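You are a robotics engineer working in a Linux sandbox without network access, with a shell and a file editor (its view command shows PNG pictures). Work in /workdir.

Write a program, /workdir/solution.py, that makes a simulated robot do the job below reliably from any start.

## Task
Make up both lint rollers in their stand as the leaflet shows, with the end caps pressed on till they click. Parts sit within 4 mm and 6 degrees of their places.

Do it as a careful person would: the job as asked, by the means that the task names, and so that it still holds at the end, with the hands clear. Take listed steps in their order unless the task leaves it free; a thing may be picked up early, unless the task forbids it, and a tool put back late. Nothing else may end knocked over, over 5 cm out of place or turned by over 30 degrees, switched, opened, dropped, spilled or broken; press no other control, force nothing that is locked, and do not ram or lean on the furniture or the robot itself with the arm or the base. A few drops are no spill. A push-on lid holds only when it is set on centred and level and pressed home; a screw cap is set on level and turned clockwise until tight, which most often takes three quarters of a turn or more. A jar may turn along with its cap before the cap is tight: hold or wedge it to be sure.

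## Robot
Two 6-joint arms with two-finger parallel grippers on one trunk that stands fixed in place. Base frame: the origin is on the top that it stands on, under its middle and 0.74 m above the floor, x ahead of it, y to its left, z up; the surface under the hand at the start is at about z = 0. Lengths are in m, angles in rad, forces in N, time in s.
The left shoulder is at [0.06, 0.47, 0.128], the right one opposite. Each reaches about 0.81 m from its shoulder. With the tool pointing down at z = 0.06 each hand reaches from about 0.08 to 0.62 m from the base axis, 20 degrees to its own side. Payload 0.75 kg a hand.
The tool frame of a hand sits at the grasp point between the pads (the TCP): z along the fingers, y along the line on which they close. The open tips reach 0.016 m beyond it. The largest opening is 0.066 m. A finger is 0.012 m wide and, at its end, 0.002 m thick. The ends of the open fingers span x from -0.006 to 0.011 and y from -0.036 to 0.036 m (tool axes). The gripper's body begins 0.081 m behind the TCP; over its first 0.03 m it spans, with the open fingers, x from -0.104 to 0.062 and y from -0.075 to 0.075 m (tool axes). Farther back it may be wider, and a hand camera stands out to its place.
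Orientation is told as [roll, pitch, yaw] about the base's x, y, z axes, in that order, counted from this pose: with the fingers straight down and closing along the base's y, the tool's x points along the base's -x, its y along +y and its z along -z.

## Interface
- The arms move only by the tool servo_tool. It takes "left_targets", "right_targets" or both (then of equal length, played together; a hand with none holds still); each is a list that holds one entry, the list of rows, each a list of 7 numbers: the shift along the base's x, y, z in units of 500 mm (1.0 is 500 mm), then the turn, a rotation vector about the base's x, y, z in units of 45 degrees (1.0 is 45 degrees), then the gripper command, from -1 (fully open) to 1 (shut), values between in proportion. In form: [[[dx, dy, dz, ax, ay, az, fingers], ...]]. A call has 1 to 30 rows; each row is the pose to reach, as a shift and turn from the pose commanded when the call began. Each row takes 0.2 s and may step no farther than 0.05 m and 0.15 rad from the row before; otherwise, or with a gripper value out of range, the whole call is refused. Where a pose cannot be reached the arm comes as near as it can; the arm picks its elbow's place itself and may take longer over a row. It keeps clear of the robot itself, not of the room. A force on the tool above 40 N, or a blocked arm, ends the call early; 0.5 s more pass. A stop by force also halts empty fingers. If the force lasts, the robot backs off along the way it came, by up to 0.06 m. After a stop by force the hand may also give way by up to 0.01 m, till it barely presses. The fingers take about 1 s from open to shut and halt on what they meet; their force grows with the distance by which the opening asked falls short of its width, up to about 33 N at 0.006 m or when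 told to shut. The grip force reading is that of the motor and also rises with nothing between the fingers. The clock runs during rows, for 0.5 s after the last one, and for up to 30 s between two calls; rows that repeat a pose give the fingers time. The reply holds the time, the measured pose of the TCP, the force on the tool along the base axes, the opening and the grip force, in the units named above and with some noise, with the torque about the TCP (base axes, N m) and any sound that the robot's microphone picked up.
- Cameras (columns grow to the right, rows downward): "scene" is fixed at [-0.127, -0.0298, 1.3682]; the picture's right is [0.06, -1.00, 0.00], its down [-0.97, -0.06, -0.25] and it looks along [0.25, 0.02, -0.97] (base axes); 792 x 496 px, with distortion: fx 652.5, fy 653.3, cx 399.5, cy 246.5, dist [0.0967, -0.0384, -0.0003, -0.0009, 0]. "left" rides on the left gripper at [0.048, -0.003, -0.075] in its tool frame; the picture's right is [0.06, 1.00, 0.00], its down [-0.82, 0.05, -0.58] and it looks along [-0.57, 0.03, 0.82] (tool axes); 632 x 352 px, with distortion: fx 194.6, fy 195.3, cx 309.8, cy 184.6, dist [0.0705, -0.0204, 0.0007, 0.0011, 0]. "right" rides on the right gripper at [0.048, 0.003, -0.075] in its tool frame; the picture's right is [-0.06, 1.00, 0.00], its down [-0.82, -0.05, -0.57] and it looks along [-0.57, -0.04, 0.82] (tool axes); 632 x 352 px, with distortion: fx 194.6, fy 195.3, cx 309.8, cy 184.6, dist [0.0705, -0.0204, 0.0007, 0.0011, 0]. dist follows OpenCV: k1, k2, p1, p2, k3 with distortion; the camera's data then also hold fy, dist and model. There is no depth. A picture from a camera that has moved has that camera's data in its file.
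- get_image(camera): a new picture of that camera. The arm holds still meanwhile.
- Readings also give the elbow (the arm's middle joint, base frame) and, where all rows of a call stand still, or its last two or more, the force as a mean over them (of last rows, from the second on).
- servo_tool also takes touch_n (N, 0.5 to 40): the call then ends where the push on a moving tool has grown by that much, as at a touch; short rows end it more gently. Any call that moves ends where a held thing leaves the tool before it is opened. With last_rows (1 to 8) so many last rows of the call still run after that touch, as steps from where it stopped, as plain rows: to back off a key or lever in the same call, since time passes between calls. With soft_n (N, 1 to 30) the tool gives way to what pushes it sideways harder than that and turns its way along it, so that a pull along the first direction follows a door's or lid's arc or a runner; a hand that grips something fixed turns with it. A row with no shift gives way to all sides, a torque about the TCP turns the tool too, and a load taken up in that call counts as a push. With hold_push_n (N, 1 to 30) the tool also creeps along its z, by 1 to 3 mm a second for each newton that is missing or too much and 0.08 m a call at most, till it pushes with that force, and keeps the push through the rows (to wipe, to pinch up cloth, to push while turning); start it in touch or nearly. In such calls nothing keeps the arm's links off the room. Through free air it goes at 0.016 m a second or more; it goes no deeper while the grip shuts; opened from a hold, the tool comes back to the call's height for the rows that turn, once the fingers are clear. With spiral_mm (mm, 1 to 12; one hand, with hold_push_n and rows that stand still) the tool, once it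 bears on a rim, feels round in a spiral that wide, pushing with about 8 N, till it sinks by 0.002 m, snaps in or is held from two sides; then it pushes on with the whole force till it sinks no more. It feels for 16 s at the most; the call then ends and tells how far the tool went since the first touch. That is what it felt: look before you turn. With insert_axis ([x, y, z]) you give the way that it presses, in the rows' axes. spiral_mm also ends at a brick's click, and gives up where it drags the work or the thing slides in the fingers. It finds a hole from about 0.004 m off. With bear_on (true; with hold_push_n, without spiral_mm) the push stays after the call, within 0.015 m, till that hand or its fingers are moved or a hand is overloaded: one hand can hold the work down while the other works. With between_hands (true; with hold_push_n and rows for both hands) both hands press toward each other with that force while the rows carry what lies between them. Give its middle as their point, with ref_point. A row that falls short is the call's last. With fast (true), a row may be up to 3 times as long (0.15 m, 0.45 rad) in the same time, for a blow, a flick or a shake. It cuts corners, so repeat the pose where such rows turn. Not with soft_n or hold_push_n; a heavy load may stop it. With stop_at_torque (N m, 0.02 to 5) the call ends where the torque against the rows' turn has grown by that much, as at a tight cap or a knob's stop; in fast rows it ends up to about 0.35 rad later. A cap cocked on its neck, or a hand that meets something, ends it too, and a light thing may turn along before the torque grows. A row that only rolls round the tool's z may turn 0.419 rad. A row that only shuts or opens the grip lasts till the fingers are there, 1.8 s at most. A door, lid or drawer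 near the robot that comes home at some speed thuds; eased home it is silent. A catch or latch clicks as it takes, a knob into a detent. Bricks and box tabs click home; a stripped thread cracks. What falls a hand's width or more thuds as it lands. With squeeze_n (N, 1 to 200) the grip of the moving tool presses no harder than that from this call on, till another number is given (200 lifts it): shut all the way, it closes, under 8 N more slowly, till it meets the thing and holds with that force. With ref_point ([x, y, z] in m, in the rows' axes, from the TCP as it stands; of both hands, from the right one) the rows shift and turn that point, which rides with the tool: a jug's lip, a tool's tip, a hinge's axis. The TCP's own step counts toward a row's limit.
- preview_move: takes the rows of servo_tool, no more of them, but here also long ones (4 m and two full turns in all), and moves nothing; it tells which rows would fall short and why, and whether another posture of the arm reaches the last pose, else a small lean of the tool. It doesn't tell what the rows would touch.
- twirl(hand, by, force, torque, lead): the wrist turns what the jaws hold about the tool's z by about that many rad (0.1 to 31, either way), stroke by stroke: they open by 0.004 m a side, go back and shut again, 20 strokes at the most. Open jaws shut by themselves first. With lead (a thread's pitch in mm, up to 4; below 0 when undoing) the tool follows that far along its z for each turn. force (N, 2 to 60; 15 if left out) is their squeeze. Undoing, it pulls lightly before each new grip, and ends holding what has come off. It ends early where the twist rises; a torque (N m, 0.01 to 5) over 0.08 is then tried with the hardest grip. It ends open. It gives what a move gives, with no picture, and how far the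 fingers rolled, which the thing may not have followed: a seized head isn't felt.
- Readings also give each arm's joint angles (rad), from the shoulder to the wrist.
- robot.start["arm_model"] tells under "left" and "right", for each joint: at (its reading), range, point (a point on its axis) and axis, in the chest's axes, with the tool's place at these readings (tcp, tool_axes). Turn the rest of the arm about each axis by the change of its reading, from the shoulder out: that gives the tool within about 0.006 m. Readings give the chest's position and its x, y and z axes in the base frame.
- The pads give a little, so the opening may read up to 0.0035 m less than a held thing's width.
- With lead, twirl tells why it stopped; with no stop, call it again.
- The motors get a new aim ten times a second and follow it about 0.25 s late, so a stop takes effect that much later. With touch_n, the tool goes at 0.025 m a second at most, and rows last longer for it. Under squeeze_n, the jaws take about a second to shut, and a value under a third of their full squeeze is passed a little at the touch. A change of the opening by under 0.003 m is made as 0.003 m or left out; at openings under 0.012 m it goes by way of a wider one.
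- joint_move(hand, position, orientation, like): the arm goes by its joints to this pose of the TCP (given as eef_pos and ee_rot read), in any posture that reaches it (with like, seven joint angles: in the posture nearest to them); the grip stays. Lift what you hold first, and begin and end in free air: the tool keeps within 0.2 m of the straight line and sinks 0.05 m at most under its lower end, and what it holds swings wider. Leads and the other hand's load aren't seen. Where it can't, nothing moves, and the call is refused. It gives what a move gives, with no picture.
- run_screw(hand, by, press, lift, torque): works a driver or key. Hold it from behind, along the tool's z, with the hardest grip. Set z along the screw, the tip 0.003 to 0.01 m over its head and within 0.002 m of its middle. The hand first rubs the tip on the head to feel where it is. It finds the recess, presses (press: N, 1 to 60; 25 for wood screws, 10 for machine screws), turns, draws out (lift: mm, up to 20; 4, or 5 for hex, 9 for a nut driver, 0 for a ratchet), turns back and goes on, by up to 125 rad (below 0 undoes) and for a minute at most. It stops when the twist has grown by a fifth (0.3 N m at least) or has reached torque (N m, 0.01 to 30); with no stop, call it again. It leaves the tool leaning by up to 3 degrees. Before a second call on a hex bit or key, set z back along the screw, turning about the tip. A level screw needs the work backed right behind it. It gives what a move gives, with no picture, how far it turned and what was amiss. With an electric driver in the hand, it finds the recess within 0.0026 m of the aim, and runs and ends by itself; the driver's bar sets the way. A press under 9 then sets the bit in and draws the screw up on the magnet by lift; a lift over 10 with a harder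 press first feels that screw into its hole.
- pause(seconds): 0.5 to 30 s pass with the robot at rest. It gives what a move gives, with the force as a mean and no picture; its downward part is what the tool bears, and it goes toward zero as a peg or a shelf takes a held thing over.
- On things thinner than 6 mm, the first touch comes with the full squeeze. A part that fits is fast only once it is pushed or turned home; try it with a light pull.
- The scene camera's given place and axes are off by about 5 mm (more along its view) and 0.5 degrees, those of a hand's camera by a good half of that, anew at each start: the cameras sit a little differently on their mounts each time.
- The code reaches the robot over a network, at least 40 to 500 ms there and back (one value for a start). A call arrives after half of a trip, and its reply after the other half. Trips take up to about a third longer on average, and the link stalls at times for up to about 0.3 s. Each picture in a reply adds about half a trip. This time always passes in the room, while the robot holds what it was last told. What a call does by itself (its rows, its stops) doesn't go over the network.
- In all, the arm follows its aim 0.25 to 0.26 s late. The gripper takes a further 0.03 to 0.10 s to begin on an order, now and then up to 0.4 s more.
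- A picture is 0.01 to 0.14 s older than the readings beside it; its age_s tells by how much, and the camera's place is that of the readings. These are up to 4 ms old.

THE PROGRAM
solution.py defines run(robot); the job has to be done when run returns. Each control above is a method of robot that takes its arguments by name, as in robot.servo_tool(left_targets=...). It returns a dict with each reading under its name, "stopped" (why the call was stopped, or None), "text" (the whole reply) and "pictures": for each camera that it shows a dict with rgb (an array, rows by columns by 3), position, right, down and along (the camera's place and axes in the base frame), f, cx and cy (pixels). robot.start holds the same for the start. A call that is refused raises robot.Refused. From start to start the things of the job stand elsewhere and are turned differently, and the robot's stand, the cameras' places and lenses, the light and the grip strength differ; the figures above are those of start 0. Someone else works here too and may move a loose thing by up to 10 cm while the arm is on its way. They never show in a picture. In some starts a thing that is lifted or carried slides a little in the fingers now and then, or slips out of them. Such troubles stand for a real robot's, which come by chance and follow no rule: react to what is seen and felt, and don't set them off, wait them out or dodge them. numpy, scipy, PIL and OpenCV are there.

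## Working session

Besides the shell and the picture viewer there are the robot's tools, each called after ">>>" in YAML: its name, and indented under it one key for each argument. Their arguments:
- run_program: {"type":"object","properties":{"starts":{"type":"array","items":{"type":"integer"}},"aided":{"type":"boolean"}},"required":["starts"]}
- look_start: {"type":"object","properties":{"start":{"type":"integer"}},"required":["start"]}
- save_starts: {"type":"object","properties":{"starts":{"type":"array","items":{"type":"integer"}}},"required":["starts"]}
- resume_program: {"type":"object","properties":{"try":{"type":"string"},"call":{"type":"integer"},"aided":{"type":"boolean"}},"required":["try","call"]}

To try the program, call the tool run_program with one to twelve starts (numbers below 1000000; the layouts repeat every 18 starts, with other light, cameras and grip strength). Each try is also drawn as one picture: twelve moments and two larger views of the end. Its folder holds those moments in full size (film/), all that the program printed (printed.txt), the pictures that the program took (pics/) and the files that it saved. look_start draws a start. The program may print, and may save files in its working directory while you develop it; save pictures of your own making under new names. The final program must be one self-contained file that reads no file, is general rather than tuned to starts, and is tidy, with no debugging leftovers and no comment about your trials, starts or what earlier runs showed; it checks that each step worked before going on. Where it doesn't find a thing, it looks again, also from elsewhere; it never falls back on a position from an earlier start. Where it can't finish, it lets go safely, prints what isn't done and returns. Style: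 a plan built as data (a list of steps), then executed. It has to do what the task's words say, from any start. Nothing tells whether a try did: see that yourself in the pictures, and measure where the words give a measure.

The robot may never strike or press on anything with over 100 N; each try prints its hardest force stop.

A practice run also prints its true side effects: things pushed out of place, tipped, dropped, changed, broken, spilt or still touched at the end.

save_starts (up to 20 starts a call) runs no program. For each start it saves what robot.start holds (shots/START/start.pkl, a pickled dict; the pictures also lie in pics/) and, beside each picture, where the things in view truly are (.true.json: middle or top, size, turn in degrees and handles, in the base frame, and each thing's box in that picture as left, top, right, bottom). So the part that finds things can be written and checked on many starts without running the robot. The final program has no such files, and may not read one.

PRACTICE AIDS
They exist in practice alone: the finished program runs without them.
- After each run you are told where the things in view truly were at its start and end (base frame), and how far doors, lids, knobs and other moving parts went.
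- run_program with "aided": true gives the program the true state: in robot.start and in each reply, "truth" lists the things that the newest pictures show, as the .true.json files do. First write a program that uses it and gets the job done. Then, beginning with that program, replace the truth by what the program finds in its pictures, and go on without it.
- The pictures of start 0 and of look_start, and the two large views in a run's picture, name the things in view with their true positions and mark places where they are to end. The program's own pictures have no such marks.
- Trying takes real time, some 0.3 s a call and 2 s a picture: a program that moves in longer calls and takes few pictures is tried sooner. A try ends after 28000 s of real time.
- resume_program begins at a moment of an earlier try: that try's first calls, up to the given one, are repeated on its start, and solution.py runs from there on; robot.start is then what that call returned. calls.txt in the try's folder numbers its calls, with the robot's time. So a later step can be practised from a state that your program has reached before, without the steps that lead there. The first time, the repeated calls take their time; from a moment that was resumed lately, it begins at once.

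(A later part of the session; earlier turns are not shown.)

```bash
cd /workdir && ls && wc -l parts/*.py src/*.py
```

```text
build.py
calls.py
dump.py
exp13.py
exp_ends.py
exp_survey.py
exp_tap.py
lint.py
parts
pics
reg.pkl
reg2.pkl
runs
shots
snaps.py
solution.py
src
start0
state72.pkl
stub_aided.py
summ.py
t1.py
t10.py
t11.py
t12.py
t13.py
t14.py
t15.py
t16.py
t2.py
t20.py
t21.py
t22.py
t23.py
t24.py
t25.py
t26.py
t27.py
t28.py
t29.py
t3.py
t30.py
t31.py
t32.py
t33.py
t34.py
t35.py
t36.py
t37.py
t38.py
t39.py
t4.py
t40.py
t41.py
t42.py
t43.py
t44.py
t45.py
t46.py
t47.py
t48.py
t49.py
t5.py
t50.py
t51.py
t52.py
t53.py
t54.py
t55.py
t56.py
t57.py
t58.py
t59.py
t6.py
t60.py
t61.py
t7.py
t8.py
t9.py
truth.py
   145 parts/10_geometry.py
   228 parts/20_shapes.py
   298 parts/30_fit.py
    74 parts/40_kinematics.py
   247 parts/50_arm.py
   188 parts/60_planning.py
   199 parts/70_search.py
   217 parts/75_bench.py
   329 parts/80_work.py
  1945 src/core.py
    88 src/dev.py
     3 src/ed.py
    21 src/harness.py
    55 src/kin.py
    74 src/offline.py
    41 src/shapefit.py
    29 src/simple.py
    25 src/viz.py
  4206 total
```

```bash
cd /workdir && cat parts/75_bench.py parts/80_work.py
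```

```text
# ---------------------------------------------------------------------------------------------
# The bench: what is known to stand where, and looking for it
# ---------------------------------------------------------------------------------------------

TABLE = Thing("table", pose(), shape=Box([-2, -2, -1], [2, 2, 0]))
# While something has not been found, the arms stay high and near.
UNSEEN = [Thing("unseen", pose(), shape=Box([near, -0.55, -1], [2, 0.55, top]))
          for near, top in ((0.05, 0.15), (0.46, 0.28), (0.59, 2))]
# Where the left hand looks over the bench from: place, heading and forward tilt (degrees); the right one mirrors it.
LOOKOUTS = np.array([(0.34, 0.26, 0.31, 0, 20), (0.14, 0.12, 0.31, -5, 3), (0.26, 0.12, 0.31, 0, 7),
                     (0.36, 0.22, 0.31, -75, 10), (0.36, 0.42, 0.31, -75, 0)])
# What lies in the tub and what props the leaflet up.
BULK = {"tub": Box([-0.125, -0.095, 0], [0.125, 0.095, 0.135]), "leaflet": Box([0.002, -0.21, 0], [0.1, 0.21, 0.3])}


def listed(names):
    return ", the ".join(sorted(names))


def own_bounds(trunk):
    """The robot's fixed parts, and the bounds that keep its arms over its own footprint and below its head."""
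    def post(name, T, *hull):
        return Thing(name, T, trunk, Lathe([(z, radius) for *ends, radius in hull for z in ends], (), ANY, hull=hull))

    body = [post("mast", axis_pose([0, 0, 0.03], [-0.167, 0, 0.544]), (0, 570, 35)),
            post("mast foot", pose(), (0, 100, 58)),
            *(post("turret", pose(p=SHOULDER * [1, side, 0]), (0, 22, 112), (22, 160, 75)) for side in SIDES.values())]
    return body, [Thing("bound", pose(), trunk, Box(low, high)) for low, high in (
        ([-2, 0.58, -1], [2, 2, 2]), ([-2, -2, -1], [2, -0.58, 2]), ([-2, -2, 0.62], [2, 2, 2]))]


def fixtures_by(thing):
    """What stays behind where a thing is first seen: the rests under a handle, the wall behind the leaflet."""
    if thing.name.endswith("handle"):
        rest, heading = Box([-0.007, -0.022, 0], [0.007, 0.022, 0.037]), spun(2, np.arctan2(*thing.axis[1::-1]))
        return [Thing("rest", shifted(heading, flat(thing.at(z))), shape=rest) for z in (0.016, thing.shape.height - 0.022)]
    if thing.name == "leaflet":
        return [Thing("wall", pose(p=thing.at(0)), shape=Box([0.21, -2, -1], [2, 2, 2]))]
    return []


class Bench:
    def __init__(self, robot):
        self.robot, self.trunk = robot, Frame(pose())
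        self.found, self.fixtures, self.outlines = {}, {}, {}
        self.scene_pose, self.surveys = camera_pose(robot.start["pictures"]["scene"]), 0
        self.body, self.bounds = own_bounds(self.trunk)
        self.arms = [Arm(robot, side) for side in SIDES]
        for arm in self.arms:
            arm.find_fingers(robot.start["pictures"][arm.side])

    def other(self, arm):
        return self.arms[arm is self.arms[0]]

    @property
    def board(self):
        return self.found["board"]

    @property
    def stand(self):
        return self.found["stand"]

    @property
    def ground(self):
        return [TABLE, self.board]

    @property
    def loose(self):
        return [thing for thing in self.found.values() if thing is not self.board and not thing.parent]

    @property
    def things(self):
        return self.along_with(self.found.values())

    def along_with(self, things):
        """The things with all that belongs to them, and the robot's fixed parts."""
        bulk = [Thing(thing.name, pose(), thing, BULK[thing.name]) for thing in things if thing.name in BULK]
        return [*things, *bulk, *sum(self.fixtures.values(), []), *self.body]

    def obstacles(self, *but):
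        unseen = UNSEEN if len(self.found) < len(SHAPES) else []
        return [thing for thing in (*self.bounds, TABLE, *self.things, *unseen) if thing not in but]

    def route(self, arm, joints):
        other = self.other(arm)
        return route(arm, joints, [*self.obstacles(arm.held), as_obstacle(other, other.joints)])

    def go(self, arm, joints):
        if np.abs(joints - arm.joints).max() > 0.03:
            arm.follow(self.route(arm, joints))

    def approach(self, arm, joints):
        """Goes in among the things, with a look before the last stretch whether they are still where they were."""
        path = [arm.joints, *self.route(arm, joints)]
        back = path[-2] - joints
        path[-1:] = [joints + back * 0.08 / length(back * SWEEP)] if length(back * SWEEP) > 0.11 else []
        arm.follow(path[1:])
        self.check()
        arm.follow([joints])

    def park(self, arm):
        self.go(arm, parked(arm))

    def picture(self, camera):
        return self.robot.get_image(camera=camera)["pictures"][camera]

    def glance(self, arm, picture=None):
        view = arm.view_of(picture or self.picture(arm.side))
        view.robot_balls = self.other(arm).balls()
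        return view

    def look(self, arm):
        view = self.glance(arm)
        was = view.T  # dev
        landmarks = [thing for name, thing in self.found.items() if not thing.parent and name not in ("tub", "cover")]
        if not arm.learn_from([view], landmarks, self.things):
            arm.learn_from([view], [thing for thing in landmarks if thing is not self.stand], self.things)
        note("look", arm.side, difference(view.T, was) * 1e3, view.placed, [np.round(support([view], t, self.things), 2).tolist() for t in (self.board, self.stand)])  # dev
        return view

    def overview(self, picture=None):
        view = View(picture or self.picture("scene"))
        view.robot_balls = [np.concatenate(each) for each in zip(*(arm.balls() for arm in self.arms))]
        view.T, view.placed = self.scene_pose, True
        return view

    def tour(self, arm, scatter):
        """Views of the bench from an arm's lookouts, or from near them; a hand that is not free looks from its rest."""
        lookouts = LOOKOUTS + scatter * random.uniform(-1, 1, LOOKOUTS.shape) * [0.04, 0.05, 0.01, 25, 10]
        *places, headings, tilts = (lookouts * [1, SIDES[arm.side], 1, SIDES[arm.side] * DEG, DEG]).T
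        tools = shifted(spun(2, headings) @ spun(1, np.pi - tilts), np.transpose(places))
        joints, costs = rate(arm, tools[:, None], WIDEST, self.obstacles())
        views = []
        for lookout in (*joints[0, (costs[0] < 5) & (arm.held is None), 0], parked(arm)):
            self.go(arm, lookout)
            views.append(self.glance(arm))
        return views

    def place(self, scene, tours):
        """Brings the views into one frame by the board; tells whether that worked."""
        board = self.found.get("board")
        if not board:
            board = locate([scene, *sum(tours, [])], "board", self.body, None)
            if not board:
                return False
            loose = [Loose(board, LEVEL * 5 * MM, Z * DEG), Loose(scene, 5 * MM, 0.3 * DEG)]
            Fit([scene], [board], loose, self.body).best_of(3)
            note("board fit", support([scene], board, self.body), board.T[:3, 3] * 1e3)  # dev
        if not all(arm.learn_from(views, [board], self.things) for arm, views in zip(self.arms, tours)):
            return False
        note("place", [[round(support([v], board, self.body)[0], 2) for v in views] for views in tours], *[arm.error[BASE] * 1e3 for arm in self.arms])  # dev
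        self.found["board"] = board
        self.trunk.T = pose(p=flat(np.mean([arm.error[BASE][:3] for arm in self.arms], axis=0)))
        return True

    def gone(self, views, things):
        """The names of those of the things that the views do not show where they were."""
        def amiss(thing):
            share, count = likeness([view for view in views if view.placed], thing, self.things)
            if share < 0.45 and count > 30: note("low", thing.name, share, count)  # dev
            return count > 30 and share < 0.3

        return {thing.name for thing in things if amiss(thing)}

    def moved(self, scene, *close_views):
        """The names of the things that have left their places since the last survey."""
        return self.gone(close_views, [self.stand]) | {
            name for name, outline in self.outlines.items() if vanished(outline, scene, self.things)}

    def check(self, *close_views):
        moved = self.moved(self.overview(), *close_views)
        if moved:
            raise Trouble(f"the {listed(moved)} has been moved")

    def search(self, scene, views, lost):
        """Looks for the lost things in the views; gives the names of those that it does not find."""
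        def sure():
            return [thing for thing in self.found.values()
                    if not any(thing.rides_on(self.found.get(name)) for name in lost)]

        for name in [name for name in RESTS if name in lost]:
            last_seen = self.found[name] if name in self.outlines else None
            thing = locate([scene, *views], name, self.along_with(sure()), self.board, last_seen)
            if thing:
                note("found", name, thing.at(0) * 1e3, thing.axis, sorted(round(r[0], 2) for r in locate.results)[::-1][:5])  # dev
                if name == "stand" and thing.T[:, 0] @ self.found.get(name, thing).T[:, 0] < 0:
                    thing.T = thing.T @ spun(2, np.pi)
                self.fixtures.setdefault(name, fixtures_by(thing))
                self.found.setdefault(name, thing).T = thing.T
                lost = lost - {name}
            if thing and name not in PARTS:
                Fit([scene], sure(), [Loose(scene, 6 * MM, 0.3 * DEG)], self.things).best_of(3)
                self.scene_pose = scene.T
        return lost

    def survey(self, lost):
        """Looks over the bench till the lost things are found, each time from other places."""
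        for _ in range(3):
            for arm in self.arms[::-1]:
                self.park(arm)
            tours, scene = [self.tour(arm, min(self.surveys, 1)) for arm in self.arms], self.overview()
            self.surveys += 1
            if self.place(scene, tours):
                views = sum(tours, [])
                lost = self.search(scene, views, lost - {"board"} | self.gone([scene, *views], self.loose))
                if not lost:
                    self.outlines = {thing.name: Outline(scene, thing, self.things) for thing in self.loose}
                    return
        raise Trouble(f"the {listed(lost or {'board'})} cannot be found")

    def look_again(self, lost):
        """Sees what can be seen from where the hands are, so as not to brush what has moved; then surveys."""
        scene, views = self.overview(), [self.look(arm) for arm in self.arms]
        lost = lost | self.moved(scene, *views)
        if lost:
            self.search(scene, views, lost)
            self.survey(lost)
# ---------------------------------------------------------------------------------------------
# The work
# ---------------------------------------------------------------------------------------------

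# Heights count up from the bottom of the hole: where the part's foot meets what it goes onto, and where it ends.
Step = namedtuple("Step", "part hole onto mouth seat clicks")
PLAN = [
    Step("pink handle", "TRAVEL", None, Stand.depth, 0.0, False),
    Step("short roll", "TRAVEL", "pink handle", 0.146, 0.080, False),
    Step("pink cap", "TRAVEL", "pink handle", 0.155, 0.146, True),
    Step("white handle", "HOME", None, Stand.depth, 0.0, False),
    Step("spool", "HOME", "white handle", 0.224, 0.112, False),
    Step("long roll", "HOME", "spool", 0.214, 0.112, False),
    Step("white cap", "HOME", "white handle", 0.224, 0.215, True),
    Step("cover", "HOME", "white cap", 0.231, 0.107, False),
]
TRIES = 7


class Fitting:
    """One step of the plan, with what it takes to get over mishaps."""

    def __init__(self, bench, step):
        self.bench, self.step, self.part = bench, step, bench.found[step.part]
        self.roller = [bench.found[done.part] for done in PLAN[:PLAN.index(step)] if done.hole == step.hole]
        self.beneath = [bench.stand, *self.roller]
        self.arm, self.origin, self.goes = bench.arms[0], None, 0
        for arm in bench.arms:
            arm.sounds.clear()

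    @property
    def watcher(self):
        return self.bench.other(self.arm)

    @property
    def hole(self):
        return self.bench.stand.world @ pose(p=[0, Stand.holes[self.step.hole][0], Stand.height - Stand.depth])

    @property
    def seat(self):
        return self.hole @ pose(p=Z * self.step.seat)

    @property
    def guide(self):
        """The frame along whose z the part has to slide on."""
        if not self.roller:
            return self.hole
        handle, onto = self.roller[0].world, self.bench.found[self.step.onto]
        return handle @ pose(p=flat(apply(inv(handle), onto.at(onto.shape.height))))

    @property
    def foot(self):
        return apply(inv(self.guide), self.part.at(0))

    @property
    def clicked(self):
        return any("snap" in sound or "click" in sound for arm in self.bench.arms for sound in arm.sounds)

    def obstacles(self, arm):
        """What an arm has to give room while it handles the part."""
        other = self.bench.other(arm)
        return [*self.bench.obstacles(self.part, *self.beneath, *self.bench.ground), as_obstacle(other, parked(other))]

    # Seeing

    def tell_ends(self):
        """Looks into both ends of a part that lies on its side, to tell which of them is the closed one."""
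        bench, part, views = self.bench, self.part, []
        for end in (part.at(0), part.at(part.shape.height)):
            options = [(arm, *viewpoints(arm, end, 0.15, 35, [end - part.middle], [
                *self.obstacles(arm), part, *self.beneath, *bench.ground])) for arm in bench.arms]
            arm, joints, costs = min(options, key=lambda option: option[2].min())
            with suppress(Trouble):
                bench.park(bench.other(arm))
                arm.set_grip(WIDEST)
                bench.go(arm, cheapest(joints, costs, "there is nowhere to look from"))
                views.append(bench.look(arm))
        fit_resting(views, part, bench.things, bench.board, [2 * MM])
        turn_right_way(views, part, bench.things)

    def sight(self, scales):
        """Looks where the resting part is now."""
        part, view, was = self.part, self.bench.look(self.arm), self.part.middle
        spread = np.array([[2, 2, 0.4], [0.6, 0.6, 3 * length(flat(part.axis))]]) * [[MM], [DEG]]
        best_fit([view], part, self.bench.things, [spread * scale for scale in scales], Z * part.shape.height / 2)
        share, _ = likeness([view], part, self.bench.things)
        note("sight", part.name, (part.middle - was) * 1e3, part.axis, share, _)  # dev
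        snap("sight " + part.name, [view], [part], self.bench.things)  # dev
        if share < 0.38 or length(part.middle - was) > 8 * MM:
            raise Trouble(f"the {part.name} is not where it was")

    def measure(self, scales=(1,)):
        """Sees with both hands' cameras how the part and the roller under it stand."""
        bench, arm, part, roller = self.bench, self.arm, self.part, self.roller
        views = [bench.look(self.watcher), bench.look(arm)]
        views[1].attach(arm.hand)
        was = part.T  # dev
        pivot = Z * inv(part.T)[2, 3] if arm.held else Z * part.shape.height / 2
        spread = np.array([[2, 0.7, 2], [1.2, 3.5, 1.2]] if arm.held else [[1, 1, 2], [1, 1, 0]]) * [[MM], [DEG]]
        best_fit(views, part, bench.things, [spread * scale for scale in scales], pivot)
        if likeness(views, part, bench.things)[0] < 0.45:
            note("WIDER", likeness(views, part, bench.things))  # dev
            best_fit(views, part, bench.things, [spread * scale for scale in (0.3, 2, 3, 4, 6)], pivot)
        loose = [Loose(bench.stand, LEVEL * 0.5 * MM, Z * 0.3 * DEG)]
        loose += [Loose(handle, LEVEL * 0.3 * MM, LEVEL * 1.3 * DEG, Z * 0.02) for handle in roller[:1]]
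        Fit(views, self.beneath, loose, bench.things).search()
        loose += [Loose(each, LEVEL * 0.3 * MM, LEVEL * 0.2 * DEG, Z * each.shape.height / 2) for each in roller[1:]]
        loose += [Loose(part, *spread, pivot), *(Loose(frame, 0.8 * MM, 0.15 * DEG) for frame in (views[0], arm.hand))]
        Fit(views, [part, *self.beneath, bench.board], loose, bench.things).refine()
        self.coarse = self.foot  # dev
        if roller and self.foot[2] > self.step.mouth - 3 * MM:
            close_ups = [view.narrowed(apply(self.guide, Z * (self.step.mouth - 0.01)), 0.045) for view in views]
            Fit(close_ups, roller, [Loose(roller[0], 0, LEVEL * 0.6 * DEG, Z * 0.02)], bench.things).best_of(2)
        note("measure", part.name, "foot", self.foot * 1e3, "tilt", swing(self.guide[:3, 2], part.axis)[:2] / DEG, "change", difference(part.T, was) * 1e3, "like", *[likeness(views, t, bench.things)[0] for t in (part, *self.beneath)], [np.round(support([v], part, bench.things), 2).tolist() for v in views], "handle", *[x for t in roller[:1] for x in (apply(inv(self.hole), t.at(0)) * 1e3, t.axis[:2] / DEG)])  # dev
        snap("measure " + part.name, views[::-1], [part, *roller, bench.stand], bench.things)  # dev
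        if likeness(views, part, bench.things)[0] < 0.25:
            raise Trouble(f"the {part.name} does not show where it should")
        return views

    # Handling

    def take(self):
        bench, step, part = self.bench, self.step, self.part
        bench.check()
        if part.name in (*CAPS, "cover") and abs(part.axis[2]) < 0.5:
            self.tell_ends()
        way = min((plan_transfer(arm, part, self.seat, step.mouth - step.seat, self.obstacles(arm), bench.ground,
                                 self.beneath) for arm in bench.arms), key=lambda transfer: transfer.cost)
        if not way.arm:
            raise Trouble(f"no hand can get at the {part.name}")
        if way.reverse:
            part.T = part.T @ reversal(part)
        note("plan", part.name, way.arm.side, way.cost, "slope", np.arcsin(-way.grip[2, 2]) / DEG, "h", way.grip[2, 3] * 1e3, way.joints)  # dev
        arm = self.arm = way.arm
        bench.park(self.watcher)
        arm.set_grip(opening_for(part))
        bench.approach(arm, way.joints)
        self.sight((1, 3))
        arm.glide(backed(part.world @ way.grip, 6 * MM), 6 * MM)
        self.sight((1,))
        arm.settle(part.world @ way.grip, 1.2 * MM)
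        note("at grip", difference(arm.hand.T, part.world @ way.grip) * 1e3)  # dev
        arm.set_grip(0, GRIPS[part.name].squeeze)
        width = 2 * part.shape.radius_at(min(way.grip[2, 3], part.shape.height - 2 * MM))
        if abs(width - 2 * MM - arm.opening) > 3.5 * MM:
            raise Trouble(f"the fingers missed the {part.name}")
        self.origin, self.goes = part.world, 0
        arm.hold(part)
        bench.outlines.pop(part.name, None)
        arm.glide(shifted(arm.hand.T, Z * LIFT), 6 * MM)

    def tool_for(self, guide, height):
        """The pose of the tool that has the part on the z axis of guide, with its foot at a height."""
        foot = self.part.at(0)
        upright = turned(self.arm.hand.T, swing(self.part.axis, guide[:3, 2]), foot)
        return shifted(upright, apply(guide, Z * height) - foot)

    def bring(self):
        """Carries the part to over its place, and brings the other hand to watch from the side."""
        bench, arm, travel = self.bench, self.arm, self.step.mouth - self.step.seat
        self.goes += 1
        room = self.obstacles(arm), [*bench.ground, *self.beneath]
        way = plan_give(arm, self.seat, travel, *room)
        bench.park(self.watcher)
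        bench.approach(arm, way[0])
        mouth, side = apply(self.guide, Z * (self.step.mouth + 0.005)), arm.hand.T[:3, 1]
        joints, costs = viewpoints(self.watcher, mouth, 0.17, 15 if self.roller else 40, [side, -side],
                                   [*bench.obstacles(), as_obstacle(arm, way)])
        self.watcher.set_grip(WIDEST)
        bench.approach(self.watcher, cheapest(joints, costs, "there is nowhere to watch from"))
        bench.check(*self.measure((1, 2, 4)))
        way_on = ways_down(self.tool_for(self.hole, self.step.seat), travel)[None]
        cheapest(*rate(arm, way_on, opening_for(self.part), *room, 2 * SLACK), f"the {self.part.name} has slid")

    def start_on(self):
        """Lines the part up just over the mouth and lowers it a little; where it catches, lifts it and aims anew."""
        arm, mouth = self.arm, self.step.mouth
        for aside in (0 * X, 0 * X, *spokes(5)[[0, 2, 4, 1, 3]] * self.goes * 1.2 * MM):
            for _ in range(3):
                arm.settle(shifted(self.tool_for(self.guide, mouth + 4 * MM), aside), 0.7 * MM, self.part.T[:3, 3])
                self.measure()
                if length(flat(self.part.at(0) - aside - apply(self.guide, Z * mouth))) < 1.1 * MM:
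                    break
            arm.glide(shifted(self.tool_for(self.guide, mouth - 7 * MM), aside), 1.5 * MM)
            self.measure()
            if self.foot[2] < mouth - 3.3 * MM and length(flat(self.foot)) < 4 * MM or self.clicked:
                return
            note("CAUGHT")  # dev
            self.lift_to(mouth + 7 * MM)
        raise Trouble(f"the {self.part.name} does not start on")

    def lift_to(self, height):
        self.arm.glide(shifted(self.arm.hand.T, Z * max(height - self.foot[2], 0)), 3 * MM)

    def slide_home(self):
        seat = self.step.seat
        for _ in range(9):
            height = max(self.foot[2] - 0.03, seat - 2 * MM)
            self.arm.glide(self.tool_for(self.hole, height), 3 * MM)
            note("slide", self.foot * 1e3, height)  # dev
            if self.foot[2] > height + 4 * MM or height < seat:
                self.measure((1, 2))
                if self.foot[2] < seat + 3.5 * MM:
                    return
        raise Trouble(f"the {self.part.name} does not slide home")

    def press_home(self):
        for force in (10, 17, 24, 30):
            if not self.clicked:
                self.arm.push(-Z * force, self.part.middle)
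                note("pushed", force, self.clicked)  # dev

    def open_hand(self):
        self.arm.set_grip(opening_for(self.part))
        self.arm.glide(backed(self.arm.hand.T, STANDOFF), 8 * MM)

    def let_go(self):
        """Leaves the part on the roller, and sees that it sits in its place."""
        part, seat = self.part, self.step.seat
        if self.arm.held:
            self.arm.release()
        part.T = self.guide @ pose(p=Z * seat)
        self.open_hand()
        self.measure((1, 2))
        if length(self.foot - Z * seat) > 5 * MM:
            raise Trouble(f"the {part.name} does not sit in its place")
        part.T = shifted(part.T, Z * (seat - self.foot[2]))
        part.attach(self.beneath[:2][-1])

    def press_from_above(self):
        """Presses a cap that sits on its pin home with the tips of the shut fingers."""
        bench, part = self.bench, self.part
        slopes = spun(1, np.array([180, 165, 150]) * DEG)[:, None]
        tools = backed(shifted(SPINS @ slopes, part.at(part.shape.height)), FINGERTIP).reshape(-1, 4, 4)
        ways = np.stack([shifted(tools, Z * rise) for rise in (0.03, 0.006)], -3)
        options = [(arm, *rate(arm, ways, 0, self.obstacles(arm), [part, *self.beneath])) for arm in bench.arms]
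        self.arm, joints, costs = min(options, key=lambda option: option[2].min())
        bench.park(self.watcher)
        bench.go(self.arm, cheapest(joints, costs, f"no hand can press the {part.name}")[0])
        bench.look(self.arm)
        self.arm.set_grip(0, 10)
        touch = shifted(self.arm.hand.T, part.at(part.shape.height) - apply(self.arm.hand.T, Z * FINGERTIP))
        self.arm.settle(shifted(touch, Z * 8 * MM), 1.5 * MM)
        self.arm.glide(shifted(touch, -Z * MM), 2 * MM)
        self.press_home()
        self.arm.glide(shifted(touch, Z * 0.03), 6 * MM)
        if not self.clicked:
            raise Trouble(f"the {part.name} does not click")

    def put_back(self):
        """Sets the part down where it was taken from, or else as near to there as there is room."""
        bench, arm, part = self.bench, self.arm, self.part
        obstacles, balls = [*self.obstacles(arm), *self.beneath], part.shape.balls()
        for aside in (0 * X, *spokes(8) * 0.06, *spokes(12) * 0.12):
            seat = shifted(self.origin, aside)
            room = gap((apply(seat, balls[:, :3])[None], balls[:, 3]), obstacles)
            if aside.any():
                seat = shifted(seat, -Z * gap((apply(seat, balls[:, :3])[None], balls[:, 3]), bench.ground))
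            if room > 0.01 or not aside.any() and bench.stand.distance(seat[:3, 3]) > part.shape.radius:
                with suppress(Trouble):
                    way = plan_give(arm, seat, LIFT, obstacles, bench.ground)
                    bench.park(self.watcher)
                    bench.go(arm, way[0])
                    break
        else:
            raise Trouble(f"there is nowhere to set the {part.name} down")
        bench.look(arm)
        arm.glide(self.tool_for(seat, 0), 4 * MM)
        arm.release().T = seat
        self.open_hand()

    def attempt(self):
        if self.arm.held and self.goes >= 2:
            self.put_back()
        if not self.part.parent:
            self.take()
        if self.arm.held:
            drive_home = self.press_home if self.step.clicks else self.slide_home
            for action in (self.bring, self.start_on, drive_home, self.let_go):
                action()
        if self.step.clicks and not self.clicked:
            self.press_from_above()

    def recover(self):
        """Gets the hand clear of the work, and finds out how things stand now."""
        arm, part = self.arm, self.part
        with suppress(Trouble):
            arm.wait()
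        over_roller = length(flat(self.foot)) < 0.015 and self.foot[2] < self.step.mouth + 0.012
        with suppress(Trouble):
            if part.rides_on(self.bench.stand):
                arm.glide(shifted(arm.hand.T, Z * HOVER), 6 * MM)
            elif over_roller and arm.held and not self.clicked:
                self.lift_to(self.step.mouth + HOVER)
            elif over_roller:
                self.let_go()
            elif not arm.held and part.distance(arm.hand.T[:3, 3]) < 0.02:
                self.open_hand()
        self.bench.look_again(set() if part.parent else {part.name})

    def carry_out(self):
        try:
            for setbacks in range(TRIES):
                self.arm.setbacks = self.watcher.setbacks = setbacks
                try:
                    return self.attempt()
                except Trouble as trouble:
                    print(f"Fitting the {self.part.name}: {trouble}.")
                    note("TROUBLE", trouble)  # dev
                    self.recover()
            raise Trouble(f"the {self.part.name} could not be fitted")
        finally:
            if self.arm.held:
                self.put_back()


def run(robot):
    bench, to_do = Bench(robot), list(PLAN)
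    try:
        bench.survey(set(SHAPES))
        while to_do:
            Fitting(bench, to_do[0]).carry_out()
            to_do.pop(0)
        print("Both rollers are made up.")
    except Trouble as trouble:
        print(f"Stopped, as {trouble}. Not fitted: {', '.join(step.part for step in to_do)}.")
    for arm in bench.arms:
        with suppress(Trouble):
            bench.park(arm)
```

```bash
cd /workdir && cat parts/10_geometry.py parts/20_shapes.py
```

```text
from collections import namedtuple
from contextlib import suppress
from copy import copy
from itertools import product
from operator import itemgetter

import cv2
import numpy as np
from scipy import ndimage
from scipy.sparse.csgraph import dijkstra
from scipy.spatial.distance import cdist
from scipy.spatial.transform import Rotation

# ---------------------------------------------------------------------------------------------
# Rigid geometry
# ---------------------------------------------------------------------------------------------

X, Y, Z = np.eye(3)
LEVEL = X + Y
MM = 0.001
DEG = np.pi / 180
first = itemgetter(0)
random = np.random.default_rng(0)


class Trouble(Exception):
    """A step did not go as it should."""


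def length(v):
    return np.linalg.norm(v, axis=-1)


def unit(v):
    return np.asarray(v, float) / np.maximum(length(v), 1e-12)[..., None]


def flat(v):
    """The level part of a vector."""
    return np.asarray(v) * LEVEL


def rot(turn):
    return Rotation.from_rotvec(turn).as_matrix()


def turn_of(R):
    return Rotation.from_matrix(R).as_rotvec()


def swing(a, b):
    """The shortest turn that takes direction a to direction b."""
    axis = np.cross(a, b) + 1e-11 * np.cross(a, [0.6, 0.8, 0.0])
    return unit(axis) * np.arctan2(length(axis), (a * b).sum(-1))[..., None]


def pose(R=np.eye(3), p=np.zeros(3)):
    T = np.zeros(np.broadcast_shapes(np.shape(R)[:-2], np.shape(p)[:-1]) + (4, 4))
    T[..., :3, :3], T[..., :3, 3], T[..., 3, 3] = R, p, 1
    return T


def spun(axis, angle):
    """Poses turned about the x, y or z axis (0, 1 or 2)."""
    T = np.tile(np.eye(4), np.shape(angle) + (1, 1))
    i, j = (axis + 1) % 3, (axis + 2) % 3
    T[..., i, i] = T[..., j, j] = np.cos(angle)
    T[..., j, i], T[..., i, j] = np.sin(angle), -np.sin(angle)
    return T


def inv(T):
    return np.linalg.inv(T)


def apply(T, points):
    return np.asarray(points) @ T[:3, :3].T + T[:3, 3]


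def apply_each(poses, points):
    return points @ poses[..., :3, :3].swapaxes(-1, -2) + poses[..., None, :3, 3]


def shifted(T, shift):
    return pose(T[..., :3, :3], T[..., :3, 3] + shift)


def turned(T, turn, pivot):
    R = rot(turn)
    return pose(R, pivot - R @ pivot) @ T


def difference(A, B):
    """The shift and the turn that take pose B to pose A."""
    turn = turn_of(A[..., :3, :3] @ B[..., :3, :3].swapaxes(-1, -2))
    return np.concatenate([A[..., :3, 3] - B[..., :3, 3], turn], -1)


def between(A, B, count):
    """Poses on the straight way from A to B, without A."""
    move = np.linspace(0, 1, count + 1)[1:, None] * difference(B, A)
    return pose(rot(move[:, 3:]) @ A[:3, :3], A[:3, 3] + move[:, :3])


def axis_pose(foot, axis):
    """A frame at foot whose z runs along axis."""
    return pose(rot(swing(Z, unit(axis))), foot)


def into_span(enter, leave, start, step, low, high):
    """Narrows the stretch of each ray start + t * step to where it lies between low and high."""
    step = np.where(np.abs(step) < 1e-12, 1e-12, step)
    a, b = (low - start) / step, (high - start) / step
    return np.maximum(enter, np.minimum(a, b)), np.minimum(leave, np.maximum(a, b))


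def behind_box(eye, points, low, high):
    enter, leave = 0.0, 1.0
    for k in range(3):
        enter, leave = into_span(enter, leave, eye[k], points[:, k] - eye[k], low[k], high[k])
    return leave > enter


def behind_cylinders(eye, points, cylinders):
    """Which points are hidden from eye by any of the cylinders (z0, z1, radius) round the z axis."""
    z0, z1, radius = np.asarray(cylinders).T[:, :, None]
    ray = points - eye
    a = np.maximum(ray[:, 0] ** 2 + ray[:, 1] ** 2, 1e-14)
    middle = -(ray[:, :2] @ eye[:2]) / a
    half = np.sqrt(np.maximum(middle ** 2 - (eye[:2] @ eye[:2] - radius ** 2) / a, 0))
    enter, leave = into_span(np.maximum(middle - half, 0), np.minimum(middle + half, 1), eye[2], ray[:, 2], z0, z1)
    return (leave > enter).any(0)


def behind_balls(eye, points, centres, radii):
    ray = points - eye
    reach = length(ray)[:, None]
    along = (ray / reach) @ (centres - eye).T
    nearest = np.clip(along, 0, reach)
    return (((centres - eye) ** 2).sum(1) - 2 * nearest * along + nearest ** 2 < radii ** 2).any(1)


def outside(*beyond):
    """Signed distance from a solid, given how far points lie beyond it along each of its axes."""
    return np.sqrt(sum(np.maximum(b, 0) ** 2 for b in beyond)) + np.minimum(np.maximum.reduce(beyond), 0)
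# ---------------------------------------------------------------------------------------------
# Shapes: the edges that each thing shows to a camera, and what it hides
# ---------------------------------------------------------------------------------------------

# What tells the two sides of an edge apart; it is greater on the inner side.
ANY, PALE, BRIGHT, DARK, RED, NOT_RED, BLUE, HAZY, WOOD = range(9)


def edge_rows(points, along, outward, cue):
    """Edge samples as rows of: point, direction of the edge, direction away from the thing, cue."""
    rows = np.empty((len(points), 10))
    rows[:, 0:3], rows[:, 3:6], rows[:, 6:9], rows[:, 9] = points, along, outward, cue
    return rows


def line_edge(a, b, outward, cue, spacing):
    a, b = np.asarray(a, float), np.asarray(b, float)
    count = max(2, int(length(b - a) / spacing))
    return edge_rows(a + (b - a) * ((np.arange(count) + 0.5) / count)[:, None], unit(b - a), outward, cue)


def spokes(count):
    angle = (np.arange(count) + 0.5) * 2 * np.pi / count
    return np.column_stack([np.cos(angle), np.sin(angle), 0 * angle])


def round_about(radial):
    return radial[:, [1, 0, 2]] * [-1, 1, 0]


def rectangle_edges(half_x, half_y, z, cue, spacing):
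    corners = [(half_x, half_y, z), (-half_x, half_y, z), (-half_x, -half_y, z), (half_x, -half_y, z)]
    return [line_edge(corners[k], corners[(k + 1) % 4], out, cue, spacing) for k, out in enumerate((Y, -X, -Y, X))]


class Lathe:
    """A round part: its outline as (height, radius) in mm, the corners that show as rims, the rings that
    show on its ends and the cylinders (from, to, radius) that enclose it."""

    def __init__(self, outline, rims, cue, rings=(), hull=None, clear=False):
        self.outline = np.array(outline, float) * MM
        self.rims, self.cue, self.rings, self.clear = rims, cue, rings, clear
        self.height, self.radius = self.outline.max(0)
        self.corners = np.array([*product((-self.radius, self.radius), (-self.radius, self.radius), (0, self.height))])
        self.hull = np.array(hull) * MM if hull else [(0.0, self.height, self.radius)]
        self.bands = [(a, b) for a, b in zip(self.outline, self.outline[1:]) if b[0] - a[0] > 1.4 * MM]
        self.cores = [(a[0] + 0.1 * MM, b[0] - 0.1 * MM, min(a[1], b[1]) - 0.3 * MM) for a, b in self.bands]

    def radius_at(self, z):
        return np.interp(z, *self.outline.T)

    def edges(self, eye, focal):
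        rows = [self.flank(eye, focal, a, b) for a, b in self.bands]
        rows += [self.rim(eye, focal, k) for k in self.rims]
        for z, facing in ((0, eye[2] < 0), (self.height, eye[2] > self.height)):
            if facing and abs(unit(eye - Z * z)[2]) > 0.3:
                for radius, cue in self.rings:
                    radial = spokes(self.samples(eye, focal, z, 2 * np.pi * radius * MM))
                    rows.append(edge_rows(radial * radius * MM + Z * z, round_about(radial), radial, cue))
        return np.vstack(rows)

    @staticmethod
    def samples(eye, focal, z, extent, least=10):
        return int(np.clip(extent * focal / length(eye - Z * z) / 3, least, 70))

    def flank(self, eye, focal, a, b):
        """Where the line of sight grazes the band between outline corners a and b."""
        middle = (a[0] + b[0]) / 2
        count = self.samples(eye, focal, middle, (b[0] - a[0]) * length(unit(eye - Z * middle)[:2]), 1)
        z, radius = np.tile(a + (b - a) * ((np.arange(count) + 0.5) / count)[:, None], (2, 1)).T
        slope = (b[1] - a[1]) / (b[0] - a[0])
        graze = (radius + slope * (eye[2] - z)) / max(length(eye[:2]), 1e-9)
        angle = np.arctan2(eye[1], eye[0]) + np.repeat([1, -1], count) * np.arccos(np.clip(graze, -1, 1))
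        radial = np.column_stack([np.cos(angle), np.sin(angle), 0 * angle])
        points = radial * radius[:, None] + Z * z[:, None]
        return edge_rows(points, unit(radial * slope + Z), radial, self.cue)[np.abs(graze) < 0.95]

    def rim(self, eye, focal, k):
        """Outline corner k all round; it has the part's cue where it is seen against the background."""
        closed = np.vstack([[0, 0], self.outline, [self.height, 0]])
        z, radius = closed[k + 1]
        radial = spokes(self.samples(eye, focal, z, 2 * np.pi * radius))
        points = radial * radius + Z * z
        normals = [unit(radial * dz - Z * dr) for dz, dr in np.diff(closed[k:k + 3], axis=0)]
        below, above = (((eye - points) * normal).sum(1) > 0 for normal in normals)
        cue = np.where(below != above, self.cue, ANY)
        rows = edge_rows(points, round_about(radial), unit(normals[0] + normals[1]), cue)
        return rows if self.clear else rows[below | above]

    def hides(self, eye, points):
        return np.zeros(len(points), bool) if self.clear else behind_cylinders(eye, points, self.cores)

    def distance(self, points):
        radial, z = np.hypot(points[..., 0], points[..., 1]), points[..., 2]
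        return np.minimum.reduce([outside(radial - radius, np.maximum(z0 - z, z - z1)) for z0, z1, radius in self.hull])

    def balls(self):
        """Balls (x, y, z, radius) that fill the part."""
        rows = []
        for z0, z1, radius in self.hull:
            size = min(radius, max((z1 - z0) / 2, 4 * MM), 12 * MM)
            ring = spokes(6 if radius > size else 1) * (radius - size)
            for z in np.linspace(z0 + size, z1 - size, int(np.ceil((z1 - z0) / size / 2))):
                rows += [[x, y, z, size] for x, y, _ in ring]
        return np.array(rows)


class Box:
    """A solid between two corners, with any edges of it that are looked for."""

    def __init__(self, low, high, rows=()):
        self.low, self.high, self.rows = np.array(low, float), np.array(high, float), rows
        self.corners = np.array([*product(*zip(low, high))])

    def edges(self, eye, focal):
        return np.vstack(self.rows)

    def hides(self, eye, points):
        return behind_box(eye, points, self.low + 0.4 * MM, self.high - 0.4 * MM)

    def distance(self, points):
        return outside(*(np.maximum(self.low[k] - points[..., k], points[..., k] - self.high[k]) for k in range(3)))


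class Balls:
    def __init__(self, centres, radii):
        self.centres, self.radii = centres.reshape(-1, 3), np.resize(radii, centres.size // 3)

    def distance(self, points):
        return (cdist(points.reshape(-1, 3), self.centres) - self.radii).min(1).reshape(points.shape[:-1])


class Board(Box):
    """The felt board with its wooden frame."""
    half, height = np.array([0.140, 0.350]), 0.008

    def __init__(self):
        felt = np.vstack(rectangle_edges(*self.half - 0.0055, self.height, WOOD, 0.008))
        felt[:, 6:9] *= -1
        super().__init__([*-self.half, -0.02], [*self.half, self.height], felt)

    def edges(self, eye, focal):
        """The felt's edge, thinned out where it is far away."""
        rays = self.rows[:, :3] - eye
        pixels = 0.008 * focal * length(np.cross(rays, self.rows[:, 3:6])) / length(rays) ** 2
        return self.rows[np.diff(np.cumsum(np.minimum(pixels / 4, 1) ** 2) // 1, prepend=0) > 0]


class Stand(Box):
    """The block with its two holes (sideways place, radius), each named as it is labelled."""
    half, height, depth = np.array([0.042, 0.085]), 0.046, 0.038
    holes = {"HOME": (0.0423, 0.0111), "TRAVEL": (-0.046, 0.0091)}

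    def __init__(self):
        rows = rectangle_edges(*self.half, self.height, ANY, 0.004)
        for y, radius in self.holes.values():
            radial = spokes(32)
            rows.append(edge_rows(radial * radius + [0, y, self.height], round_about(radial), radial, DARK))
        for corner in self.half * [(1, 1), (1, -1), (-1, 1), (-1, -1)]:
            rows.append(line_edge([*corner, 0.012], [*corner, self.height], unit([*np.sign(corner), 0]), ANY, 0.005))
        super().__init__([*-self.half, 0], [*self.half, self.height], rows)

    def edges(self, eye, focal):
        rows = np.vstack(self.rows)
        beyond = rows[:, :3] + unit(rows[:, :3] - eye) * 0.01
        rows[(rows[:, 9] == ANY) & ~self.hides(eye, beyond), 9] = NOT_RED
        return rows


class Leaflet(Box):
    def __init__(self, half=0.21, height=0.307):
        rows = [line_edge([0, -half, z], [0, half, z], out, BRIGHT, 0.012) for z, out in ((0.002, -Z), (height, Z))]
        rows += [line_edge(out * half, out * half + Z * height, out, BRIGHT, 0.012) for out in (Y, -Y)]
        super().__init__([-0.002, -half, 0], [0.015, half, height], rows)

    def hides(self, eye, points):
        return super().hides(eye, points) & (points[:, 0] > MM)


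class Rim(Box):
    """The rim of the washing tub."""
    half, height, width = np.array([0.1215, 0.0915]), 0.089, 0.008

    def __init__(self):
        rows = [side[3:-3] for side in rectangle_edges(*self.half, self.height, BRIGHT, 0.008)]
        super().__init__([*-self.half, self.height - self.width], [*self.half, self.height], rows)

    def distance(self, points):
        return np.maximum(super().distance(points), (self.half - np.abs(points[..., :2])).min(-1) - self.width)


class Fingers:
    """The fingers as their hand's camera sees them: x, y beyond half the opening and z in mm, in tool axes."""
    lines = [((4.8, -0.2, 15.6), (-3.9, 0.2, 14.9), (0, -1, 1), 0.8),
             ((-2.4, 0.2, 12.6), (-24.0, 6.2, -47.2), (-0.3, -1, 0), 2.0),
             ((8.0, 1.6, 17.4), (15.5, 17.3, -19.7), (1, 0, 1), 1.5),
             ((23.7, 10.7, -43.1), (26.0, 22.2, -44.8), (1, 0, 1), 1.0)]
    corners = [(5, 0, 16), (8, 1.6, 18), (-4, 0, 15), (-24, 6, -47), (-24, 9, -75), (-24, 120, -75), (15, 90, -40)]

    def __init__(self, opening):
        self.opening = opening

    def place(self, points, side):
        return (np.array(points) * MM + Y * self.opening / 2) * [1, side, 1]

    def edges(self, eye, focal):
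        return np.vstack([line_edge(*self.place([a, b], side), np.multiply(outward, [1, side, 1]), DARK, spacing * MM)
                          for side in (1, -1) for a, b, outward, spacing in self.lines])

    def hides(self, eye, points):
        return np.zeros(len(points), bool)


PARTS = {
    "pink handle": Lathe([(0, 7), (1, 7.9), (42, 7.9), (56, 9.4), (63, 9.4), (73, 8), (77, 8), (77, 17.5), (80, 17.5),
                          (80, 10.8), (144, 10.8), (146, 8.7), (146, 3.9), (153.8, 3.9), (155, 2.7)],
                         rims=(1, 7, 8, 10, 14), cue=RED, hull=[(0, 77, 9.4), (77, 80, 17.5), (80, 155, 11)]),
    "white handle": Lathe([(0, 9), (1, 10), (49, 10), (70, 12.1), (82, 12.1), (99, 9.8), (106, 10.8), (106, 26),
                           (108, 26), (108, 21.9), (112, 21.9), (112, 4), (190, 4), (222.8, 4), (224, 2.8)],
                          rims=(1, 7, 8, 10, 14), cue=PALE, hull=[(0, 106, 12), (106, 112, 26), (112, 224, 4)]),
    "short roll": Lathe([(0, 16.1), (64, 16.1)], rims=(0, 1), cue=PALE, rings=[(12.6, DARK)]),
    "long roll": Lathe([(0, 19.5), (100, 19.5)], rims=(0, 1), cue=PALE, rings=[(16.8, DARK)]),
    "spool": Lathe([(0, 13.5), (1.3, 14.9), (100.7, 14.9), (102, 13.5)], rims=(1, 2), cue=BLUE, rings=[(4.5, DARK)]),
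    "pink cap": Lathe([(0, 16.4), (14.4, 16.4), (16, 14.8)], rims=(0, 1, 2), cue=RED),
    "white cap": Lathe([(0, 19.4), (14.4, 19.4), (16, 17.8)], rims=(0, 1, 2), cue=PALE),
    "cover": Lathe([(0, 25), (130, 25)], rims=(0, 1), cue=HAZY, clear=True),
}
SHAPES = {"board": Board(), "stand": Stand(), "leaflet": Leaflet(), "tub": Rim(), **PARTS}
```

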